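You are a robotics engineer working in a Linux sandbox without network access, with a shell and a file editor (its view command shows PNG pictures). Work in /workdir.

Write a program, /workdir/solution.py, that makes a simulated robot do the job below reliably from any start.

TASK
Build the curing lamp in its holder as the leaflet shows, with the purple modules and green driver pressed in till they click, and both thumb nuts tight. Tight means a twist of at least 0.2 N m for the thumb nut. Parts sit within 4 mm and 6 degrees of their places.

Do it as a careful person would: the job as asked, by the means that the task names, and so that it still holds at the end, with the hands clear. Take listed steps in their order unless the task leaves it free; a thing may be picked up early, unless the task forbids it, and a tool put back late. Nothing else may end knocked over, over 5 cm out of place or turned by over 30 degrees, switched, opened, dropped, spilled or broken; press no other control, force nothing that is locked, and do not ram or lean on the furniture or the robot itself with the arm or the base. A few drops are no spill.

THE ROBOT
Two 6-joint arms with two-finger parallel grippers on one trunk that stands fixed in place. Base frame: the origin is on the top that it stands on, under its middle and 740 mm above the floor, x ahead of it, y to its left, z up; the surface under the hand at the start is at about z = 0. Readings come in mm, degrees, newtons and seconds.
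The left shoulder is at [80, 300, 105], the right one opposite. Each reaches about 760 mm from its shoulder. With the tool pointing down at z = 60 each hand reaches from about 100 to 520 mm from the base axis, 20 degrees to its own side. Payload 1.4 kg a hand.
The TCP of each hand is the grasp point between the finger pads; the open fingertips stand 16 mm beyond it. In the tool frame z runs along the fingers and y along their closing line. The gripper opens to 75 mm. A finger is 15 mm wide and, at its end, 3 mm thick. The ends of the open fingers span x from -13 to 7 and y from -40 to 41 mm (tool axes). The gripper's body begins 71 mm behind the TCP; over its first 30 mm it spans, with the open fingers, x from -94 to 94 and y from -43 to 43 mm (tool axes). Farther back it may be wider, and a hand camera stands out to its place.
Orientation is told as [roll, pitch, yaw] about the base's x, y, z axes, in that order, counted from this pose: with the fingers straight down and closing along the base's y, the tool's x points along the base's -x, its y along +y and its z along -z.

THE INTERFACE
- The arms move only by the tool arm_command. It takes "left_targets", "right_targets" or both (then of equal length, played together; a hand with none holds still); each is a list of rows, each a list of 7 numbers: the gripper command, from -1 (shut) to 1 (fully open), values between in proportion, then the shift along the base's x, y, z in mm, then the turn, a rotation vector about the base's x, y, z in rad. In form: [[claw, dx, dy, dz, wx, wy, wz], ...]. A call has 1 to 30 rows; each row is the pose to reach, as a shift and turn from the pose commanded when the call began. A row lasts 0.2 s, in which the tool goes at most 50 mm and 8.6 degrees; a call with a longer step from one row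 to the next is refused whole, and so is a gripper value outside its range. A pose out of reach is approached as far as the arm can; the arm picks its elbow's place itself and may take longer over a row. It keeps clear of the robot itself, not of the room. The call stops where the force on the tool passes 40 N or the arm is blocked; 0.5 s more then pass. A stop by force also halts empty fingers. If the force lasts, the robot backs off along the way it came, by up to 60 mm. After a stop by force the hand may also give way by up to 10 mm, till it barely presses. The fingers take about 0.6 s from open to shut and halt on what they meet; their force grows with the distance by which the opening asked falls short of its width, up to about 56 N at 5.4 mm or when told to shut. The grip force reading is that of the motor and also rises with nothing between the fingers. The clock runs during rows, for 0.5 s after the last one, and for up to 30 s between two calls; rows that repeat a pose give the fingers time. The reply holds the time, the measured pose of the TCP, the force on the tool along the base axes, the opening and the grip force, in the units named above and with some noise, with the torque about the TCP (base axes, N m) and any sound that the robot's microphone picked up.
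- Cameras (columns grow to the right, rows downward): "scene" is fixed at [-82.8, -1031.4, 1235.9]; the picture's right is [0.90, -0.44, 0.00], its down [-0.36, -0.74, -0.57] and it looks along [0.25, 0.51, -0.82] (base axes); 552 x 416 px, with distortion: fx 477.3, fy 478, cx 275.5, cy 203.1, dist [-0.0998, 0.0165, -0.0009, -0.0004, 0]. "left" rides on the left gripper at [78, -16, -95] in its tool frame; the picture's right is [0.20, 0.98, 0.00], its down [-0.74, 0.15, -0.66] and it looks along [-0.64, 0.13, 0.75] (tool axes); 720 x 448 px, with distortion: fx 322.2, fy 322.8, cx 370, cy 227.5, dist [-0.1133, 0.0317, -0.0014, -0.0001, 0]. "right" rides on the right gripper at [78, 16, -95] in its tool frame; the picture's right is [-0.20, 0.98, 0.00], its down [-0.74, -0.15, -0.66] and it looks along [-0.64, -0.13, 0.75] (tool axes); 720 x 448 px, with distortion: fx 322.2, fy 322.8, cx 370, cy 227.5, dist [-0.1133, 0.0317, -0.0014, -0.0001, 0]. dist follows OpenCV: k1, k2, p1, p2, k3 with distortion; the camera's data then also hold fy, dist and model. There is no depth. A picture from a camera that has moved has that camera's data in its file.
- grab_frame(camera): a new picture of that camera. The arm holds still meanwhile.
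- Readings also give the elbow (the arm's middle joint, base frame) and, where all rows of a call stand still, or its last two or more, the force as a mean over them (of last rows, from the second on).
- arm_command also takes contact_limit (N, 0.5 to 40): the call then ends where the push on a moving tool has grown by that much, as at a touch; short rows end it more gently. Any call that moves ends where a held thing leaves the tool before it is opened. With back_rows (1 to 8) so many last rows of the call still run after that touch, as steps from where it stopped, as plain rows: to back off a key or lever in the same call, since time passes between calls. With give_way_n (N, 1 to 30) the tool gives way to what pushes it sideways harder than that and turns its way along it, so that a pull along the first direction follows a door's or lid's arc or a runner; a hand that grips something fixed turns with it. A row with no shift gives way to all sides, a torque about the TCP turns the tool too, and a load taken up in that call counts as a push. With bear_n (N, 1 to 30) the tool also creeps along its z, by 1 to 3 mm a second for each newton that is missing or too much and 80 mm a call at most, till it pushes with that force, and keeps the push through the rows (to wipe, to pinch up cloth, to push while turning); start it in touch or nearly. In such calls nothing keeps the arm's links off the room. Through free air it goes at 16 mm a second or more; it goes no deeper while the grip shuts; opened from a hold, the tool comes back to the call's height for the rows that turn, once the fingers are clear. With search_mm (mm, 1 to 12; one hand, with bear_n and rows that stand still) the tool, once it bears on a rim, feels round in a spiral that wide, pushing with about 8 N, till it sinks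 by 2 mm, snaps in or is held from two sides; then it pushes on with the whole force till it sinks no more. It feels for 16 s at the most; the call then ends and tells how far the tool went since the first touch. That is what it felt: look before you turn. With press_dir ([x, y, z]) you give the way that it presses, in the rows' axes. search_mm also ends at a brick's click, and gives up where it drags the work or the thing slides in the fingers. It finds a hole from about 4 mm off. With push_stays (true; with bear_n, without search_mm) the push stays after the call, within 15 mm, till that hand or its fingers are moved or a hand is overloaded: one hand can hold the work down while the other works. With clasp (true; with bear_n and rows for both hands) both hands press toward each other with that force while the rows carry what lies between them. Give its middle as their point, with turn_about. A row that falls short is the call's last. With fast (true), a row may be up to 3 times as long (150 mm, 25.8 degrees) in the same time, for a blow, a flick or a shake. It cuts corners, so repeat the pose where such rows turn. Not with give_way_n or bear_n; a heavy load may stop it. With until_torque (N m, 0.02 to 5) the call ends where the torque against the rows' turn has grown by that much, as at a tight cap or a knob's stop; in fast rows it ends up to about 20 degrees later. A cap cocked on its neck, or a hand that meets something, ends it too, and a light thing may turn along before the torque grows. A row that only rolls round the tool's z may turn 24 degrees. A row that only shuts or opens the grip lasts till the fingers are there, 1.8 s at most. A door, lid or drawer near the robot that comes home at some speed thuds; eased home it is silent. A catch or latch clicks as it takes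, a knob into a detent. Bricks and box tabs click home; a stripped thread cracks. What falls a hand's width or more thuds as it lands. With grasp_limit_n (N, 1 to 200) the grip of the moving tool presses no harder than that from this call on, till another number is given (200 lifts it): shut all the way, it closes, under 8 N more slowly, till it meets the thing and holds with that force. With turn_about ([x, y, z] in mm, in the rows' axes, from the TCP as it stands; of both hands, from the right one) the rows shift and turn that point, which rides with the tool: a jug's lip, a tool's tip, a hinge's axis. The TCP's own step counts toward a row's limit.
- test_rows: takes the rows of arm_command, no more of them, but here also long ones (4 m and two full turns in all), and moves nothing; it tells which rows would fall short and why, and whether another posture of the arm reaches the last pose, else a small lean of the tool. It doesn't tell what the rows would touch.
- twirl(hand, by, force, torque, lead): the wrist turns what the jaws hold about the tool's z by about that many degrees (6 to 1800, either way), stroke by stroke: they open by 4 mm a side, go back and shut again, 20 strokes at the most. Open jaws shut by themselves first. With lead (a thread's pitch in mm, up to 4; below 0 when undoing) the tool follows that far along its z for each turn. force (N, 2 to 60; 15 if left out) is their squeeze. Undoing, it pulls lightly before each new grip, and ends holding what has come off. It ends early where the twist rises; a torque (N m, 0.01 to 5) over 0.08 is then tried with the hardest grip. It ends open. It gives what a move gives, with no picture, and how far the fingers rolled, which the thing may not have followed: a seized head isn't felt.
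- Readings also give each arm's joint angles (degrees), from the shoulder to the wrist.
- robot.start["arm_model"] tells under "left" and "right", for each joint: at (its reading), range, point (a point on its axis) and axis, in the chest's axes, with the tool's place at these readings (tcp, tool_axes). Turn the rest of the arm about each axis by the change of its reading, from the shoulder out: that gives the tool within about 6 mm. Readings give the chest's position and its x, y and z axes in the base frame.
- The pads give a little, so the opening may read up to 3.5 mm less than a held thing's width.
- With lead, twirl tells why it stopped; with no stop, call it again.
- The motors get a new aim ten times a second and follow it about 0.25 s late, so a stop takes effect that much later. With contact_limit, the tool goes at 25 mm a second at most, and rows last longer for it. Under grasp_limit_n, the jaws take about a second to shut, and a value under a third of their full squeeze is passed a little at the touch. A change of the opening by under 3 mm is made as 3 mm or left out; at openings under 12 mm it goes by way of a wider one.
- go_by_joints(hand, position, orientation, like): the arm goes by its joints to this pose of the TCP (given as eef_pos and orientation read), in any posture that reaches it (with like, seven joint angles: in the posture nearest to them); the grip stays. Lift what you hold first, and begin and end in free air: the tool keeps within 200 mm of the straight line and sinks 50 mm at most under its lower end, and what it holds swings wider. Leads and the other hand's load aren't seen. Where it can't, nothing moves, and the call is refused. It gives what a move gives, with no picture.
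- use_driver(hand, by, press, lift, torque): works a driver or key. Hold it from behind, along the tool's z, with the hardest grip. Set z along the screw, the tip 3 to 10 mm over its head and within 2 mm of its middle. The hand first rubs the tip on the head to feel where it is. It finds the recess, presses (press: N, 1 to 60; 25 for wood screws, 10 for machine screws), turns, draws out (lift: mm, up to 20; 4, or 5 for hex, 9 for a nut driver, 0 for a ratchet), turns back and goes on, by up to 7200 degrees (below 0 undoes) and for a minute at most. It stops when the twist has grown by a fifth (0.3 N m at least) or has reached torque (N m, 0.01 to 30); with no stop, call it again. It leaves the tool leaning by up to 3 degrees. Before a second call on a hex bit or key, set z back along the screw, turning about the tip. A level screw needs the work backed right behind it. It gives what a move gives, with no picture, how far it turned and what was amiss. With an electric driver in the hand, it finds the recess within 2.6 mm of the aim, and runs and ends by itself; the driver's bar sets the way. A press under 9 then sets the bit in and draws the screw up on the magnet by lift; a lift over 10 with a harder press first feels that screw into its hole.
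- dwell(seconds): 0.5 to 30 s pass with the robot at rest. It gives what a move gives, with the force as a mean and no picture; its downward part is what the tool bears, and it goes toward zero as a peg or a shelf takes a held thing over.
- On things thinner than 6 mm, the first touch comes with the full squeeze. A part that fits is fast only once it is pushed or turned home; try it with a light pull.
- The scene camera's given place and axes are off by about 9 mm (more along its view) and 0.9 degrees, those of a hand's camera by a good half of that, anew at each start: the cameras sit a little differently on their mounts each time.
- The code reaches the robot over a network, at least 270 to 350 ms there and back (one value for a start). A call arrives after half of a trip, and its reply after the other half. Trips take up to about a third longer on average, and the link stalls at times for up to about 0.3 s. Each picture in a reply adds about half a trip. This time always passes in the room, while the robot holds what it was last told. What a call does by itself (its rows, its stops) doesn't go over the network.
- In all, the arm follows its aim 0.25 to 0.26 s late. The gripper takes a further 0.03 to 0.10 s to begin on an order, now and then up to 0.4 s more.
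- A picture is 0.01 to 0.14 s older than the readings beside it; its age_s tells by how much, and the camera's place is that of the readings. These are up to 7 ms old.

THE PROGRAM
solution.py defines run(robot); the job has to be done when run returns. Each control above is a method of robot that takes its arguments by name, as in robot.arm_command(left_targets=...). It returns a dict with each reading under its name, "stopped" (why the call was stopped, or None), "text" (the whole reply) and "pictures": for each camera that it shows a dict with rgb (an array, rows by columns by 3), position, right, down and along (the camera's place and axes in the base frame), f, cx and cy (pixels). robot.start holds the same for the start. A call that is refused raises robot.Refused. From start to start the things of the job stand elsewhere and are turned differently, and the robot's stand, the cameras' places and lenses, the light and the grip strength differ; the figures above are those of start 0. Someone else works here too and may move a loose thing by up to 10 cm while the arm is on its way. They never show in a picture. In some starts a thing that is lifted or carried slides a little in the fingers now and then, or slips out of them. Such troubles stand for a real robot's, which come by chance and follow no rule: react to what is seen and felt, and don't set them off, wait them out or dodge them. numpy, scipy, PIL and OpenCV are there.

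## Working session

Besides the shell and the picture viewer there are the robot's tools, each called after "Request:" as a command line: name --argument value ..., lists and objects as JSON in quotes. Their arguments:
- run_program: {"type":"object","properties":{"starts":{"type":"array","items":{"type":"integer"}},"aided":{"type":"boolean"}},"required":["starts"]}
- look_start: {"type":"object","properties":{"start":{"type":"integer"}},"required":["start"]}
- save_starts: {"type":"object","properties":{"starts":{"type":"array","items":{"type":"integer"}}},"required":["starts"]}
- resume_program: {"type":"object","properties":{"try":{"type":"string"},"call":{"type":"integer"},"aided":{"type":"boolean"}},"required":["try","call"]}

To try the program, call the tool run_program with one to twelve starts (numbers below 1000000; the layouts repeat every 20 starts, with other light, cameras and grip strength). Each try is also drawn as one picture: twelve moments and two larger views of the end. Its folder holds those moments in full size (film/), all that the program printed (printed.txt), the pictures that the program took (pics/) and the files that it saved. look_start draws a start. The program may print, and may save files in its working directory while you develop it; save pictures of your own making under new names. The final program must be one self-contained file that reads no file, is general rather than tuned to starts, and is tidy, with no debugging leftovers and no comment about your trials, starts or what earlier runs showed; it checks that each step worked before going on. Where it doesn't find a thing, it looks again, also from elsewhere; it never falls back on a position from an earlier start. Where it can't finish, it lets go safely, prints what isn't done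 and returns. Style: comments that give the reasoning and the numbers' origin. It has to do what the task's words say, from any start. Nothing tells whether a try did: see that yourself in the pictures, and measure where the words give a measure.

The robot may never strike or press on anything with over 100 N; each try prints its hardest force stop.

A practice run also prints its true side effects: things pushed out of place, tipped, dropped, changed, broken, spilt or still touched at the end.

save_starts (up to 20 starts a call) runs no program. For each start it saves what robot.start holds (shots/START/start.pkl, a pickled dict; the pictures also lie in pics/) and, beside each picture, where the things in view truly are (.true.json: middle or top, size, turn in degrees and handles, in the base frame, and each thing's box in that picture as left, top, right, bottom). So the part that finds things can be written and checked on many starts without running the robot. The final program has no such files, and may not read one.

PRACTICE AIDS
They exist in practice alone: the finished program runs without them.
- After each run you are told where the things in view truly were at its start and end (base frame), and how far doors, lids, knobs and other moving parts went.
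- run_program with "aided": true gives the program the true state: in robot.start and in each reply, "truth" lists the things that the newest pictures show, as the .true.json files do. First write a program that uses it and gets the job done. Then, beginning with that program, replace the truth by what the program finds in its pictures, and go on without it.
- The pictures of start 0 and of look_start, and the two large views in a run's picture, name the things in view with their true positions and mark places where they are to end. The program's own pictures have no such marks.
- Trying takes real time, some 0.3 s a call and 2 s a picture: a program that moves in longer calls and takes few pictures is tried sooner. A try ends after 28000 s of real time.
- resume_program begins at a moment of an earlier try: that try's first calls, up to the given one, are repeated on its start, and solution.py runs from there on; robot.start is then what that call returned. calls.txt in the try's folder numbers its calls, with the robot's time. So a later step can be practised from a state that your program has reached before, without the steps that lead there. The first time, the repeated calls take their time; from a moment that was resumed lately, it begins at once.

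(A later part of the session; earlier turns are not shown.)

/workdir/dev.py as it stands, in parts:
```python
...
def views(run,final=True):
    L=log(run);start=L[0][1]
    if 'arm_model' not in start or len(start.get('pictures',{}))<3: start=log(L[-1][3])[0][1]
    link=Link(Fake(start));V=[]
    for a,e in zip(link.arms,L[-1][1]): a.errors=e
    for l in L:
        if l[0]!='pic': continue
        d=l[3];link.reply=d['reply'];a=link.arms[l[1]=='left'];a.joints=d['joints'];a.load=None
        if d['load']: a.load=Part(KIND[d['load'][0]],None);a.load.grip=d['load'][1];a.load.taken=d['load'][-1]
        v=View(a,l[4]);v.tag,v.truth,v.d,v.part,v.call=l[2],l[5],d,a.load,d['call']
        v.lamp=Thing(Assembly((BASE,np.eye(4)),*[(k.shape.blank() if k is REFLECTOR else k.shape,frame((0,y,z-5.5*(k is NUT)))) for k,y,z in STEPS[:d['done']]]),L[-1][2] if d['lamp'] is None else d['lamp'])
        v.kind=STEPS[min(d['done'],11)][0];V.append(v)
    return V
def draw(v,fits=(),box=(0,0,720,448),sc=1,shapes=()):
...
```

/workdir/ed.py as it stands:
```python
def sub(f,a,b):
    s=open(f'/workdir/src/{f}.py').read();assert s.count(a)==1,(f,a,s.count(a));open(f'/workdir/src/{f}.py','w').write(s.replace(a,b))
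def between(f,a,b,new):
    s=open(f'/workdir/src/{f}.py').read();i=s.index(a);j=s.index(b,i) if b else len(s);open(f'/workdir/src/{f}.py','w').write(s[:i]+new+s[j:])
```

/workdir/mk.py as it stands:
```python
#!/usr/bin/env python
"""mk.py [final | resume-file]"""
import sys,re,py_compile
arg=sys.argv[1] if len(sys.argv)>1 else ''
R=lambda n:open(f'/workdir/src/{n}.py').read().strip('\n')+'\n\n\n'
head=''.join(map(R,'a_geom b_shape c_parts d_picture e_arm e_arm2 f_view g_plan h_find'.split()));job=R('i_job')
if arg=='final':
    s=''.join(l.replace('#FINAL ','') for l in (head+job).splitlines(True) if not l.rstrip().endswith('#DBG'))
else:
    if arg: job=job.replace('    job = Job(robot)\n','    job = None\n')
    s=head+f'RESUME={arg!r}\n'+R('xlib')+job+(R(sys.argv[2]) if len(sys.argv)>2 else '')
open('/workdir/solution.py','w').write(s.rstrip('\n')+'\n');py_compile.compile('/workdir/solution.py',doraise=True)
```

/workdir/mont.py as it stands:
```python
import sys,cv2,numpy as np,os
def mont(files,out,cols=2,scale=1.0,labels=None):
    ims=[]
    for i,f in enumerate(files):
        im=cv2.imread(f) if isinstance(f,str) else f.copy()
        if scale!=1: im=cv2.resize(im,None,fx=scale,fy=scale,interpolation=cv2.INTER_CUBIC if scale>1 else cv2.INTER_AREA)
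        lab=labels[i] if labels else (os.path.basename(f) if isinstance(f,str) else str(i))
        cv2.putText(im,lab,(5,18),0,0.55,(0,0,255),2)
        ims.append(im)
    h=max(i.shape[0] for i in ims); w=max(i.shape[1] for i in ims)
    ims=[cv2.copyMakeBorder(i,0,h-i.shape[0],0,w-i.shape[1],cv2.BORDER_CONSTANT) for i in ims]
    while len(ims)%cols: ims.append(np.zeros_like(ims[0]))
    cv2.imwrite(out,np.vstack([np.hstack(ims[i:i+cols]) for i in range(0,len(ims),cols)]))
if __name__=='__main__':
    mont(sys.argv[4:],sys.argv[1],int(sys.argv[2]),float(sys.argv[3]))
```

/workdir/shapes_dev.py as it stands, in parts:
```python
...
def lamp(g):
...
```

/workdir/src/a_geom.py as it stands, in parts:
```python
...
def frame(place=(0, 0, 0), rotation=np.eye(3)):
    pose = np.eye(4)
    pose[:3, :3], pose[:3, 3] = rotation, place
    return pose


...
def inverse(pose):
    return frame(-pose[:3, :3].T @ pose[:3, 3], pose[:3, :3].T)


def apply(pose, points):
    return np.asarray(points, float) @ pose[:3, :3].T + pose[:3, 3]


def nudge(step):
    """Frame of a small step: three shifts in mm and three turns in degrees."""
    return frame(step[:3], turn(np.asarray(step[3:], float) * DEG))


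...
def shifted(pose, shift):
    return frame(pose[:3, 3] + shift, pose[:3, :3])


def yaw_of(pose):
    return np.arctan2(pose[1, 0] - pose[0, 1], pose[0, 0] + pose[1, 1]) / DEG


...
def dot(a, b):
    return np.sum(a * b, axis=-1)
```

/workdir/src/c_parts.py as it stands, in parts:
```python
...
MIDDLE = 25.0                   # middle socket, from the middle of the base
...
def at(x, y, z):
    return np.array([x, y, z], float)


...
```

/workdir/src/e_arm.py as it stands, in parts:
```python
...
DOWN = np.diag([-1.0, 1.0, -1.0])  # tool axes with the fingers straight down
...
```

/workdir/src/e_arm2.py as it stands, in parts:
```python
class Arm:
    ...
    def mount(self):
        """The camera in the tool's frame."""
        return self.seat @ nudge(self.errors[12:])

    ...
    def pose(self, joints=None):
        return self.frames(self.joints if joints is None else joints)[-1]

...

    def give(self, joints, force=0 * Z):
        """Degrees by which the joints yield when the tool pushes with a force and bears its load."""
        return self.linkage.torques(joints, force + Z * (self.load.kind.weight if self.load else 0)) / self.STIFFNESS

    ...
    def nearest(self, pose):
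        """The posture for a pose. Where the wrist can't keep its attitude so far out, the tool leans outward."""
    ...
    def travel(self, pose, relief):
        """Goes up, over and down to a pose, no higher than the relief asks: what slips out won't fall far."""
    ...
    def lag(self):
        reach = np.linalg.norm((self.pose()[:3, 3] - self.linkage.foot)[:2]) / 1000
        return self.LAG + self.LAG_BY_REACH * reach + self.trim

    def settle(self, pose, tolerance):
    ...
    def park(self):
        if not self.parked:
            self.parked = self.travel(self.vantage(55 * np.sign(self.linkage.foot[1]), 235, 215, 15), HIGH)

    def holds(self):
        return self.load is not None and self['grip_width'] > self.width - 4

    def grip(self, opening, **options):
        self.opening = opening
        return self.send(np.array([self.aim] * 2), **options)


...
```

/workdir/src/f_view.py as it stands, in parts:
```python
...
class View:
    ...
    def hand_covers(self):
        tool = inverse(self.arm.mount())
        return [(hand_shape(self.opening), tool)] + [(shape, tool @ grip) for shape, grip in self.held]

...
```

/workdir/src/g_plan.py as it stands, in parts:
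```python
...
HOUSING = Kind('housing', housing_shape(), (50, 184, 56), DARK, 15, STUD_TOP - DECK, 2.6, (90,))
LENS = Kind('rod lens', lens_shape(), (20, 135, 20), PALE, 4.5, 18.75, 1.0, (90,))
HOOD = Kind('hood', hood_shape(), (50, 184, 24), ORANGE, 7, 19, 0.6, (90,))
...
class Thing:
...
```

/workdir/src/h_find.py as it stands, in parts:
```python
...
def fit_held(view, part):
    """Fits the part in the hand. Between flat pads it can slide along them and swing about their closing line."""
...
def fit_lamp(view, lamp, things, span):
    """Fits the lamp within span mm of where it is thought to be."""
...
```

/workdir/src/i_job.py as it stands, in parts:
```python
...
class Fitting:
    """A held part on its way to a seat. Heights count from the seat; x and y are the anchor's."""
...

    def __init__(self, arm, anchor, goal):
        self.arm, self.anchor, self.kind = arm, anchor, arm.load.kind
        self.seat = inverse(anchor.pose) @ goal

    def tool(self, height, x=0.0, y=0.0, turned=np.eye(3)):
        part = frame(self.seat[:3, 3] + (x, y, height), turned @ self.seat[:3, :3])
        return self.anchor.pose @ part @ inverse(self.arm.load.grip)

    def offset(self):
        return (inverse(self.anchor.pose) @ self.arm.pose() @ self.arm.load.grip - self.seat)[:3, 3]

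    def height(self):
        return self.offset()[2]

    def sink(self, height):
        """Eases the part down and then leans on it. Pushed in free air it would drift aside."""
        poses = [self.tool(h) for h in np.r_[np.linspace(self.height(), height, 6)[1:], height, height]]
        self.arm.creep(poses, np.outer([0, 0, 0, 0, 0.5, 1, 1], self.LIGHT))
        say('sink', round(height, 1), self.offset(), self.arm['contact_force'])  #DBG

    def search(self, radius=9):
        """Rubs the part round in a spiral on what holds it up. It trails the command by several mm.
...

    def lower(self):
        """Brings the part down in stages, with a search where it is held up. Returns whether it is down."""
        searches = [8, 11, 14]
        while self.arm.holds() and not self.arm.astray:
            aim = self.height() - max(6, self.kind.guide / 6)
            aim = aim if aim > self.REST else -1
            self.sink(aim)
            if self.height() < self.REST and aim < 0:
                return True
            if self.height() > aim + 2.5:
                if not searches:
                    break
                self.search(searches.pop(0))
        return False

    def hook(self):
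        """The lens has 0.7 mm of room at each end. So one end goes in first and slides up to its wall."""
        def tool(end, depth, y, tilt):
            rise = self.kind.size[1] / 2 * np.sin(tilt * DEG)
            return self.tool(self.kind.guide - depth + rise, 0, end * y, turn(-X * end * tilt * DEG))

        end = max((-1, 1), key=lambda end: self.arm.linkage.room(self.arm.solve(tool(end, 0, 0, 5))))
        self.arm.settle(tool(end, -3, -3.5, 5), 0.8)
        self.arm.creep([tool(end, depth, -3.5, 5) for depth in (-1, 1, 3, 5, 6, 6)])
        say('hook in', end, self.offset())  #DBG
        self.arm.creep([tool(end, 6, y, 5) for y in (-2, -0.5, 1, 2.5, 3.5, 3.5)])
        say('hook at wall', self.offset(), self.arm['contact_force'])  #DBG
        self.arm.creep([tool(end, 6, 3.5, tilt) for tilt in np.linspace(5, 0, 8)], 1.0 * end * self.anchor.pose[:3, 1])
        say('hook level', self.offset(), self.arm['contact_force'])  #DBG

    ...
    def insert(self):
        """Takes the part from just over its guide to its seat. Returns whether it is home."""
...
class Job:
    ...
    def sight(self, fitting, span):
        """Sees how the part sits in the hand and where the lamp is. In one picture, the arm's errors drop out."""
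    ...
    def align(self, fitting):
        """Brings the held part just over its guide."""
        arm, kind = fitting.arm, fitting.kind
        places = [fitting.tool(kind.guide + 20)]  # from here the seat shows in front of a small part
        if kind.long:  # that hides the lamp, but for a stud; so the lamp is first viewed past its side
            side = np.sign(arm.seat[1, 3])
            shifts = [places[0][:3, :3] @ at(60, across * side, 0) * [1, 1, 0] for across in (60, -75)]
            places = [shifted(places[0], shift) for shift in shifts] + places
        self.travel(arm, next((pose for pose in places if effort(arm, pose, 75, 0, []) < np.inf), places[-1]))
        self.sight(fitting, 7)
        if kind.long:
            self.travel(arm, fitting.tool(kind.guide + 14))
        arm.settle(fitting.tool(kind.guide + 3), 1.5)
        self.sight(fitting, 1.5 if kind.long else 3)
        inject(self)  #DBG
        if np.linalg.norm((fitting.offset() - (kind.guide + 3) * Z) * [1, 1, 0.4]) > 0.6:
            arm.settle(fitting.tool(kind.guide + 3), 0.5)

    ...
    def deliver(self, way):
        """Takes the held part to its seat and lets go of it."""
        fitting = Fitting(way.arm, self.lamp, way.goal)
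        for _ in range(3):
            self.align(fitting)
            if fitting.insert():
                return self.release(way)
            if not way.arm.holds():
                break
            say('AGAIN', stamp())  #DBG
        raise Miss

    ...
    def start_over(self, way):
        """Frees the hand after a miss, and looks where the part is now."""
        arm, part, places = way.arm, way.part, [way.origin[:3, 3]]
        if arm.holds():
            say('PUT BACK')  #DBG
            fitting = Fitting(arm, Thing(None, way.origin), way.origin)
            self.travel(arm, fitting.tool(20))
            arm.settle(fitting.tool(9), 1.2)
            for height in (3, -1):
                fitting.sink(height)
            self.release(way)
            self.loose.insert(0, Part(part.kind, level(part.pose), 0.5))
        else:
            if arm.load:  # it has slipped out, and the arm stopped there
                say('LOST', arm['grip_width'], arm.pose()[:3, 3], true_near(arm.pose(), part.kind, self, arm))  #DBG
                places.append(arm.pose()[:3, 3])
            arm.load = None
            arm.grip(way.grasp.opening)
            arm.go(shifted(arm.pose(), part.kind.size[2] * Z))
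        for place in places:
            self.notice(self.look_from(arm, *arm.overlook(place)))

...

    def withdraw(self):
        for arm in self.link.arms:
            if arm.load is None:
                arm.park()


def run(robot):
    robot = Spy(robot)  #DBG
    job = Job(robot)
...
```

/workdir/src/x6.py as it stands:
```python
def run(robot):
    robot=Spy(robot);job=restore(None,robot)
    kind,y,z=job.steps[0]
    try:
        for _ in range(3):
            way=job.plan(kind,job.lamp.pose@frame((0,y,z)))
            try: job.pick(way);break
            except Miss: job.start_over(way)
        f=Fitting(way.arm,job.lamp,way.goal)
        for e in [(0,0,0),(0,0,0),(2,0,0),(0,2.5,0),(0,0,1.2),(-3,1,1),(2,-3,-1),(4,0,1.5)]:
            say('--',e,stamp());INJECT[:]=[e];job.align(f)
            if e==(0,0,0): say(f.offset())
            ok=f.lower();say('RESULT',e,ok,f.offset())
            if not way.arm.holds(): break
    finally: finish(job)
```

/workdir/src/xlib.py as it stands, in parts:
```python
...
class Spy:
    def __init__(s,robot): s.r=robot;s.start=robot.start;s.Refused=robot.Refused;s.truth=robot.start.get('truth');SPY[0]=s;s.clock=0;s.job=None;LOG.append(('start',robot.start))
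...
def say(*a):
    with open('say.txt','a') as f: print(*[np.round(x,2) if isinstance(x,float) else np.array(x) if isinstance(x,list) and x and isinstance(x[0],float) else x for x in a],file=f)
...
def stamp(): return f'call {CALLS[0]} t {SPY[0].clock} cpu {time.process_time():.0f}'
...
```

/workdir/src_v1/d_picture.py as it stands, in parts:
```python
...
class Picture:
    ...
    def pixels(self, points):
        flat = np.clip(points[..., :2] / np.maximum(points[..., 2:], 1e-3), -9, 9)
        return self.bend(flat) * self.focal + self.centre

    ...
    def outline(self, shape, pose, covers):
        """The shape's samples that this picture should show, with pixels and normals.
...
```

```bash
cd /workdir && sed -i "s/if 'arm_model' not in start or len(start.get('pictures',{}))<3: start=log(L\[-1\]\[3\])\[0\]\[1\]/if 'arm_model' not in start or len(start.get('pictures',{}))<3: start=log(sorted(glob.glob('\/workdir\/runs\/*_'+run.split('_')[1]))[0].split('\/')[-1])[0][1]/" dev.py && python - <<'EOF'
from dev import *
V=views('026_start43');print([(v.call,v.tag) for v in V][:8])
ims=[]
for v in V[3:5]:
    F=[fit_held(v,v.part)];F.append(fit_lamp(v,v.lamp,[],7 if v.tag=='over' else 1.5));ims.append(draw(v,F,(0,0,720,448),.9));print(v.arm.pose(v.joints)[:3,3])
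mont(ims,'v/a.png',2)
EOF
```

```text
[(184, 'hover'), (187, 'middle'), (194, 'near'), (199, 'over'), (202, 'close'), (215, 'over'), (218, 'close'), (228, 'over')]
[ 312.9  -273.63  162.81]
[ 311.47 -273.6   147.91]
```

View /workdir/v/a.png

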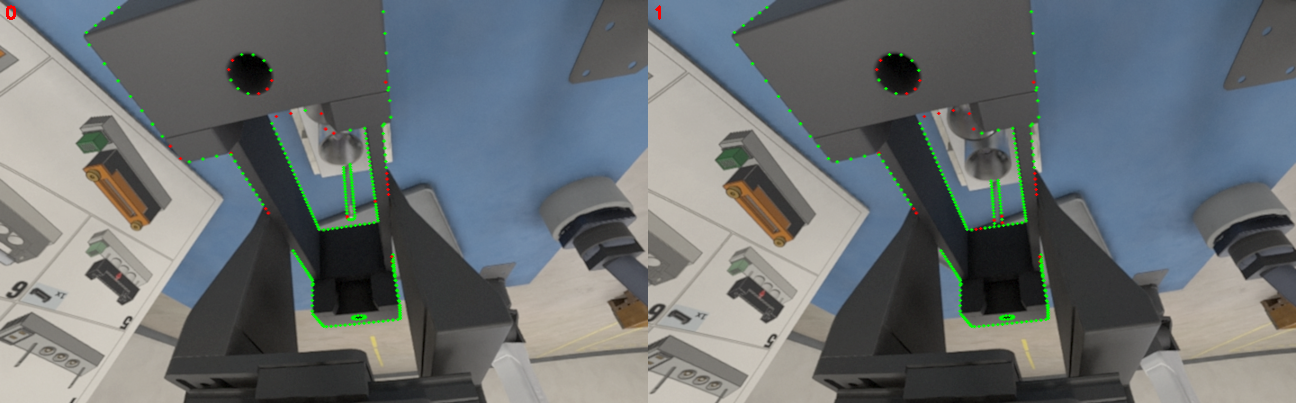

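```bash
cd /workdir && cat > t21.py <<'EOF'
from dev import *
for run,kind in (('024_start43',HOUSING),('024_start58',HOOD),('024_start58',LENS),('024_start42',HOUSING)):
    v=[v for v in views(run) if v.tag=='over' and v.kind is kind][0];a=v.arm;T=a.pose(v.joints);s=np.sign(a.seat[1,3]);print(kind.name,a.side,T[:3,3],yaw_of(T@frame(0*Z,DOWN)))
    for back in (0,30,60):
        o=[]
        for across in (-90,-60,0,60,90):
            a.aim=v.joints;P=shifted(T,T[:3,:3]@at(back,across*s,0)*[1,1,0]);cam=a.pose(a.nearest(P))@a.mount();pose=inverse(cam)@v.lamp.pose
            place,pix,normal,_=v.picture.outline(v.lamp.shape,pose,v.hand_covers())
            if len(place)<6: o.append('-');continue
            S=np.stack([dot(v.picture.pixels(apply(pose@frame((0,MIDDLE,80))@nudge(st)@frame((0,-MIDDLE,-80)),place))-pix,normal)/.01 for st in .01*np.eye(6)],1)
            C=np.sqrt(np.diag(np.linalg.inv(S.T@S/1.5**2+np.diag(1/(7*np.array([.35,.35,.3,.04,.04,.09]))**2))))
            o.append(f'{across}: n{len(place)} {C[0]:.2f} {C[1]:.2f} {C[5]:.2f}')
        print('  ',back,' | '.join(o))
EOF
python t21.py
```

```text
housing right [ 312.91 -272.22  163.31] 89.22775975736687
   0 -90: n66 0.40 0.70 0.31 | -60: n48 0.64 1.03 0.55 | 0: n43 0.84 1.91 0.59 | - | 90: n39 0.55 0.30 0.29
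   30 -90: n81 0.29 0.40 0.15 | -60: n62 0.36 0.67 0.17 | 0: n27 0.85 2.42 0.60 | 60: n8 0.96 1.59 0.62 | -
   60 -90: n118 0.31 0.52 0.14 | -60: n75 0.37 0.88 0.18 | 0: n15 0.78 2.23 0.56 | 60: n15 0.74 1.53 0.56 | -
hood right [309.01  71.29 150.37] 89.05917179033224
   0 -90: n247 0.20 0.61 0.14 | -60: n255 0.12 0.58 0.10 | 0: n123 0.27 1.42 0.16 | 60: n155 0.43 0.30 0.19 | 90: n250 0.30 0.18 0.15
   30 -90: n291 0.20 0.35 0.10 | -60: n267 0.13 0.32 0.08 | 0: n147 0.26 1.60 0.13 | 60: n148 0.32 0.23 0.14 | 90: n228 0.36 0.15 0.13
   60 -90: n292 0.18 0.29 0.10 | -60: n237 0.17 0.30 0.11 | 0: n166 0.21 0.75 0.10 | 60: n185 0.23 0.21 0.10 | 90: n341 0.32 0.12 0.13
rod lens right [309.3   71.28 149.57] 89.19570328895362
   0 -90: n126 0.24 0.67 0.16 | -60: n142 0.14 0.60 0.12 | 0: n95 0.09 0.29 0.11 | 60: n131 0.25 0.20 0.14 | 90: n172 0.28 0.19 0.15
   30 -90: n160 0.23 0.38 0.11 | -60: n182 0.15 0.36 0.08 | 0: n101 0.09 0.24 0.10 | 60: n138 0.27 0.19 0.12 | 90: n165 0.25 0.14 0.12
   60 -90: n184 0.19 0.30 0.10 | -60: n187 0.15 0.31 0.09 | 0: n129 0.12 0.23 0.09 | 60: n272 0.23 0.16 0.10 | 90: n325 0.26 0.11 0.11
housing left [299.94 -76.   170.08] -90.00988574426974
   0 -90: n286 0.40 0.70 0.17 | -60: n249 0.51 0.94 0.23 | 0: n210 0.46 1.12 0.24 | 60: n81 1.16 1.51 0.51 | 90: n20 1.26 1.80 0.60
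   30 -90: n288 0.35 0.73 0.16 | -60: n138 0.58 1.56 0.31 | 0: n114 0.60 1.59 0.35 | 60: n73 0.73 1.58 0.33 | -
   60 -90: n289 0.27 0.45 0.09 | -60: n104 0.35 0.81 0.12 | 0: n76 0.72 1.88 0.42 | 60: n66 0.63 1.72 0.27 | -
```

```bash
cd /workdir && cat > e.py <<'EOF'
from ed import *
between('i_job',"        places = [fitting.tool(kind.guide + 20)]","        self.sight(fitting, 7)",'''        pose = fitting.tool(kind.guide + 20)  # from here the seat shows in front of a small part
        if kind.long:
            # It would hide the lamp but for one stud, so the hand first stands aside, clear of the arm's own foot.
            asides = [shifted(pose, pose[:3, :3] @ at(back, across * np.sign(arm.seat[1, 3]), 0) * [1, 1, 0])
                      for back, across in ((60, -90), (60, -60), (0, 100))]
            pose = next((aside for aside in asides if arm.radius(aside) > 135), pose)
        self.travel(arm, pose)
''')
sub('e_arm2',"""        reach = np.linalg.norm((self.pose()[:3, 3] - self.linkage.foot)[:2]) / 1000
        return self.LAG + self.LAG_BY_REACH * reach + self.trim
""","""        return self.LAG + self.LAG_BY_REACH * self.radius(self.pose()) / 1000 + self.trim
""")
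sub('e_arm2',"    def give(self,","""    def radius(self, pose):
        return np.linalg.norm((pose[:3, 3] - self.linkage.foot)[:2])

    def give(self,""")
between('i_job','    def lower(self):','    def hook(self):','''    def lower(self):
        """Brings the part down in stages, with ever wider searches where it is held up. Returns whether it is down."""
        radius = 8
        while self.arm.holds() and not self.arm.astray and radius <= 14:
            aim = self.height() - max(6, self.kind.guide / 6)
            aim = aim if aim > self.REST else -1
            self.sink(aim)
            stuck = self.height()
            if stuck < self.REST and aim < 0:
                return True
            if stuck > aim + 2.5:
                self.search(radius)
                radius += 3
                if self.height() < stuck - 2:  # it has found its way, so that is where the seat is
                    self.seat = shifted(self.seat, self.offset() * [1, 1, 0])
                    radius = 8
        return False

''')
between('i_job',"        fitting = Fitting(way.arm, self.lamp, way.goal)\n        for _ in range(3):","            if fitting.insert():","""        seat = inverse(self.lamp.pose) @ way.goal
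        for _ in range(3):
            fitting = Fitting(way.arm, self.lamp, seat)
            self.align(fitting)
""")
sub('i_job',"""    def __init__(self, arm, anchor, goal):
        self.arm, self.anchor, self.kind = arm, anchor, arm.load.kind
        self.seat = inverse(anchor.pose) @ goal
""","""    def __init__(self, arm, anchor, seat=np.eye(4)):
        self.arm, self.anchor, self.seat, self.kind = arm, anchor, seat, arm.load.kind
""")
sub('i_job',"Fitting(arm, Thing(None, way.origin), way.origin)","Fitting(arm, Thing(None, way.origin))")
sub('x6',"        f=Fitting(way.arm,job.lamp,way.goal)\n","        seat=inverse(job.lamp.pose)@way.goal\n")
sub('x6',"say('--',e,stamp());","f=Fitting(way.arm,job.lamp,seat);say('--',e,stamp());")
sub('x6',"(2,0,0),(0,2.5,0),(0,0,1.2),","(0,0,0),(0,0,1.2),")
EOF
python e.py; ./mk.py /workdir/runs/024_start58/s250.pkl x6
```

```text
(no output)
```

Request:
resume_program --try "024_start58" --call 250 --aided true

```text
start 58: the program ran to its end; ended at 1105 s after 138 calls; force stops 0; side effects: cl hood is still touched; picture: runs/027_start58/film.png
truly, at the start (base frame, mm): reflector middle [300.0, 447.0, 18.0], turned -100.0 degrees; reflector middle [288.0, 378.0, 18.0], turned -100.0 degrees; reflector middle [276.0, 309.0, 18.0], turned -100.0 degrees; lamp housing middle [361.0, 366.0, 32.0], turned -100.0 degrees; rod lens middle [318.0, -268.0, 22.0], turned 11.0 degrees; glare hood middle [387.0, -255.0, 16.0], turned -79.0 degrees; light module middle [234.0, 458.0, 11.0], turned -100.0 degrees; light module middle [222.0, 389.0, 11.0], turned -100.0 degrees; light module middle [210.0, 320.0, 11.0], turned -100.0 degrees; thumb nut middle [250.0, -286.0, 12.0], turned -79.0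 degrees; thumb nut middle [263.0, -355.0, 12.0], turned -79.0 degrees; lens cradle middle [318.0, -268.0, 12.0], turned -79.0 degrees; kitting tray middle [323.0, -267.0, 7.0], turned -79.0 degrees; kitting tray middle [296.0, 377.0, 7.0], turned -100.0 degrees; finned lamp base middle [310.0, 50.0, 60.0], turned -90.0 degrees; leaflet middle [631.0, 59.0, 133.0], turned -92.0 degrees
truly, at the end (base frame, mm): reflector middle [310.0, 34.0, 65.0], turned 21.0 degrees; reflector middle [309.0, 75.0, 65.0], turned 81.0 degrees; reflector middle [310.0, 114.0, 65.0], turned 51.0 degrees; lamp housing middle [310.0, 73.0, 74.0], turned 91.0 degrees; rod lens middle [310.0, 73.0, 92.0], turned 1.0 degrees; glare hood middle [310.0, 73.0, 97.0], turned 91.0 degrees; thumb nut middle [250.0, -286.0, 12.0], turned -79.0 degrees; thumb nut middle [263.0, -355.0, 12.0], turned -79.0 degrees; driver block middle [311.0, -51.0, 64.0], turned -90.0 degrees; finned lamp base middle [310.0, 49.0, 60.0], turned -90.0 degrees; kitting tray middle [296.0, 377.0, 7.0], turned -100.0 degrees; leaflet middle [631.0, 59.0, 133.0], turned -92.0 degrees; lens cradle middle [317.0, -268.0, 12.0], turned -79.0 degrees; kitting tray middle [323.0, -267.0, 7.0], turned -79.0 degrees
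left 3 call 388 t 1104.8 cpu 23
```

```bash
cd /workdir && cat runs/027*/say.txt | grep -v "^sink\|^aligned" | cut -c1-130
```

```text
refit 20 0.95 302 0.92 [ 0.2  0.2  0.4  0.1  0.4 -0. ] 7.2
refit 6 0.06 16 0.03 [ 6.5 -1.5  0.5  0.1  0.2  1.2] 7.7
NOT THERE ('TRUE', [379.0, -284.0, 16.0], -79.0, 0, 4.0)
refit 20 0.96 307 0.94 [ 0.1  1.7 -0.4 -0.2  0.4 -0.2] 6.2
refit 6 0.86 235 0.75 [-0.1 -0.6  0.1 -0.1  0.7  0.2] 6.3
refit 3 0.9 255 0.85 [ 0.   1.8 -0.4  0.1  0.5 -0.2] 5.9
at grasp [-0.3  0.1  0.  -0.3  0.  -0.2]
grip 49.4 54.8
-- (0, 0, 0) call 271 t 727.0 cpu 15
in hand 0.88 213 [ 1.2 -0.1 -0.6 -0.1 -0.1 -0.3] tip 6.4
lamp 0.75 213 [ 1.7 -3.4 -0.  -0.1  0.1  0. ]
in hand 0.9 217 [ 1.1 -0.1 -0.5  0.1 -0.2 -0.4] tip 6.5
lamp 0.72 84 [-1.2  0.1 -0.1 -0.  -0.   0.1]
INJECT (0, 0, 0)
[-0.4 -0.5 22.3]
RESULT (0, 0, 0) True [ 0.5  1.1 -0.1]
-- (0, 0, 0) call 284 t 762.2 cpu 16
in hand 0.88 212 [ 1.2 -0.1 -0.6 -0.1 -0.2 -0.3] tip 6.4
lamp 0.83 229 [ 1.  -0.8  0.8 -0.2  0.1  0.1]
in hand 0.91 218 [ 1.1 -0.1 -0.4  0.1 -0.3 -0.4] tip 6.5
lamp 0.71 82 [-1.   0.1 -0.1  0.  -0.   0. ]
INJECT (0, 0, 0)
[ 0.2 -0.2 20.8]
SEARCH 8 [ 1.5 -3.8 16.8]
SEARCH 11 [-0.4  0.4  4.3]
RESULT (0, 0, 0) True [ 0.7  1.  -0.6]
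-- (0, 0, 0) call 298 t 809.1 cpu 17
in hand 0.88 213 [ 1.2 -0.1 -0.5 -0.  -0.4 -0.3] tip 6.4
lamp 0.84 232 [ 1.5 -0.1  0.2 -0.   0.1  0.2]
in hand 0.9 216 [ 1.1 -0.1 -0.4  0.2 -0.5 -0.4] tip 6.5
lamp 0.73 88 [-1.4  0.1 -0.2 -0.  -0.   0.1]
INJECT (0, 0, 0)
[-0.3 -0.2 22.5]
RESULT (0, 0, 0) True [ 0.4  1.6 -0.7]
-- (0, 0, 1.2) call 309 t 834.2 cpu 18
in hand 0.88 213 [ 1.2 -0.1 -0.5  0.  -0.4 -0.3] tip 6.4
lamp 0.82 229 [ 0.5 -0.  -0.6 -0.1  0.1  0. ]
in hand 0.9 218 [ 1.2 -0.1 -0.4  0.1 -0.5 -0.3] tip 6.5
lamp 0.84 97 [-0.3  0.2  0.2  0.  -0.  -0. ]
INJECT (0, 0, 1.2)
SEARCH 8 [ 2.1 -3.8 17.4]
SEARCH 11 [-0.5 -0.5  3.8]
RESULT (0, 0, 1.2) True [ 0.3  0.6 -0.4]
-- (-3, 1, 1) call 326 t 890.4 cpu 19
in hand 0.89 214 [ 1.3 -0.1 -0.6 -0.  -0.4 -0.2] tip 6.4
lamp 0.81 224 [ 0.7 -0.9  0.7 -0.1  0.1 -0.4]
in hand 0.9 217 [ 1.2 -0.1 -0.4  0.1 -0.5 -0.3] tip 6.5
lamp 0.67 78 [-1.2  0.2  0.   0.  -0.   0. ]
INJECT (-3, 1, 1)
SEARCH 8 [3.3 0.1 0.3]
RESULT (-3, 1, 1) True [-0.5  1.2 -0.9]
-- (2, -3, -1) call 341 t 932.1 cpu 20
in hand 0.88 213 [ 1.3 -0.1 -0.6  0.  -0.6 -0.2] tip 6.4
lamp 0.81 222 [ 3.6 -1.6  0.3 -0.2  0.2 -0.8]
in hand 0.9 216 [ 1.2 -0.1 -0.4  0.2 -0.7 -0.3] tip 6.5
lamp 0.63 74 [-1.2  0.2 -0.   0.  -0.   0.1]
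INJECT (2, -3, -1)
SEARCH 8 [ 1.  -4.8 15.7]
SEARCH 11 [ 0.3 -5.4 15.3]
SEARCH 14 [-0.   4.1 10.5]
SEARCH 8 [-0.6  0.4  1.9]
RESULT (2, -3, -1) True [-1.   1.  -0.2]
-- (4, 0, 1.5) call 365 t 1020.2 cpu 21
in hand 0.89 214 [ 1.3 -0.1 -0.7 -0.1 -0.1 -0.2] tip 6.3
lamp 0.68 191 [-0.8  1.5  0.5 -0.  -0.   0.4]
in hand 0.9 216 [ 1.2 -0.1 -0.5  0.1 -0.2 -0.3] tip 6.5
lamp 0.5 57 [-1.1  0.2  0.1 -0.  -0.   0.1]
INJECT (4, 0, 1.5)
SEARCH 8 [-0.4 -3.7 15.3]
SEARCH 11 [-1.   0.7  6.9]
SEARCH 8 [1.4 4.5 9. ]
SEARCH 11 [-4.5  1.6  2.2]
RESULT (4, 0, 1.5) True [-0.5  1.   0.1]
```

```bash
cd /workdir && grep -E "^(sink|SEARCH|RESULT)" runs/027*/say.txt | head -24 | cut -c1-100; cat > e.py <<'EOF'
from ed import *
between('i_job','    def lower(self):','    def hook(self):','''    def lower(self):
        """Brings the part down in stages, with ever wider searches where it is held up. Returns whether it is down."""
        radius, ledge = 8, np.inf
        while self.arm.holds() and not self.arm.astray:
            aim = self.height() - max(6, self.kind.guide / 6)
            aim = aim if aim > self.REST else -1
            self.sink(aim)
            *aside, height = self.offset()
            if height < self.REST and aim < 0:
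                return True
            if height < self.kind.guide - 8:  # it is well in its guide, so the hand needn't pull against that
                self.seat = shifted(self.seat, [*(aside - np.clip(aside, -1.5, 1.5)), 0])
            if height > aim + 2.5:
                radius, ledge = (8, height) if height < ledge - 6 else (radius + 3, ledge)
                if radius > 14:
                    break
                self.search(radius)
        return False

''')
EOF
python e.py; python - <<'EOF'
from dev import *
V=[v for v in views('027_start58') if v.tag in('over','close')]
ims=[]
for v in V[2:4]:
    F=[fit_held(v,v.part)];F.append(fit_lamp(v,v.lamp,[],7 if v.tag=='over' else 1.5));ims.append(draw(v,F,(60,0,600,380),1.25))
mont(ims,'v/a.png',2)
EOF
```

```text
sink 16.3 [-0.3 -0.5 13.4] [-3.9 -4.5 -3. ]
sink 7.4 [0.4 0.6 3.9] [2.  2.3 1.3]
sink -1 [ 0.5  1.1 -0.1] [0.9 1.7 2. ]
RESULT (0, 0, 0) True [ 0.5  1.1 -0.1]
sink 14.8 [ 0.5 -0.2 17.8] [-1.7 -2.2  1.5]
SEARCH 8 [ 1.5 -3.8 16.8]
sink 10.8 [ 1.5 -3.9 17.6] [2.4 3.8 6.8]
SEARCH 11 [-0.4  0.4  4.3]
sink -1 [ 0.7  1.  -0.6] [2.4 2.7 2.1]
RESULT (0, 0, 0) True [ 0.7  1.  -0.6]
sink 16.5 [ 0.3  0.4 11.3] [3.3 4.5 2.7]
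sink 5.3 [0.7 0.9 1.3] [ 0.3  0.5 -0.7]
sink -1 [ 0.4  1.6 -0.7] [0.4 1.1 1.5]
RESULT (0, 0, 0) True [ 0.4  1.6 -0.7]
sink 13.0 [ 0.5 -1.4 18.4] [0.7 1.7 4. ]
SEARCH 8 [ 2.1 -3.8 17.4]
sink 11.4 [ 2.  -3.7 18. ] [-2.6 -3.2  1.9]
SEARCH 11 [-0.5 -0.5  3.8]
sink -1 [ 0.3  0.6 -0.4] [-0.5  0.1  0.9]
RESULT (0, 0, 1.2) True [ 0.3  0.6 -0.4]
sink 16.0 [ 0.   0.  11.1] [1.8 3.5 1.3]
sink 5.1 [1.2 1.6 8.8] [-1.7 -2.3  0.9]
SEARCH 8 [3.3 0.1 0.3]
sink -1 [-0.5  1.2 -0.9] [1.3 3.4 3.5]
```

View /workdir/v/a.png

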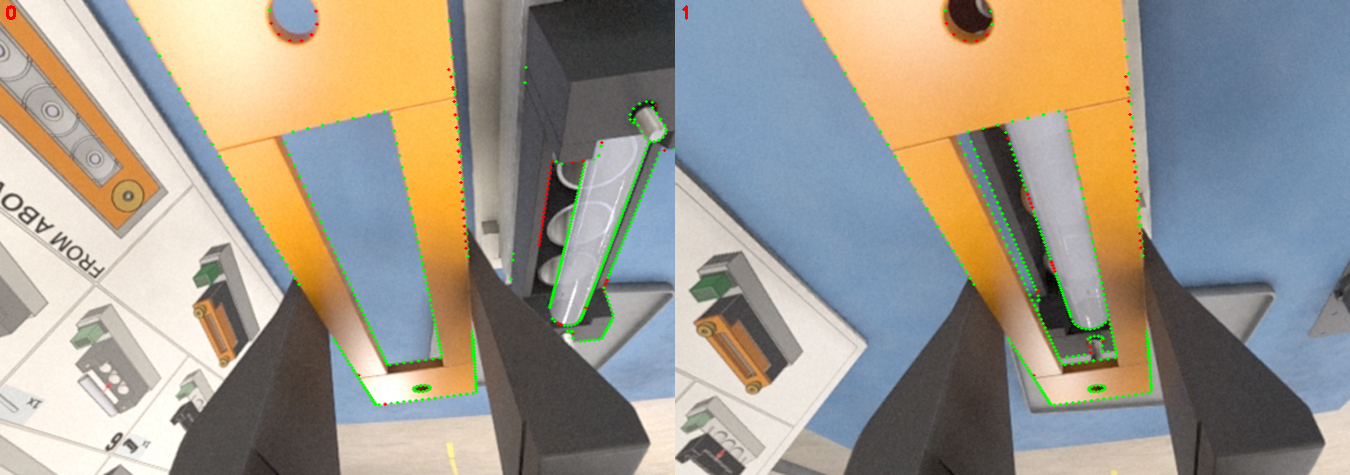

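```bash
cd /workdir && cat > e.py <<'EOF'
from ed import *
sub('i_job',"radius, ledge = 8, np.inf","radius, ledge = 0, np.inf")
sub('i_job',"(8, height) if height","(9, height) if height")
sub('i_job',"if radius > 14:","if radius > 15:")
between('i_job','    def withdraw(self):','def run(','''    def withdraw(self):
        for arm in self.link.arms:
            if arm['grip_force'] > 3:  # still shut on a nut
                arm.grip(min(arm['grip_width'] + 12, 75))
            arm.park()


''')
EOF
python e.py; ./mk.py
```

```text
(no output)
```

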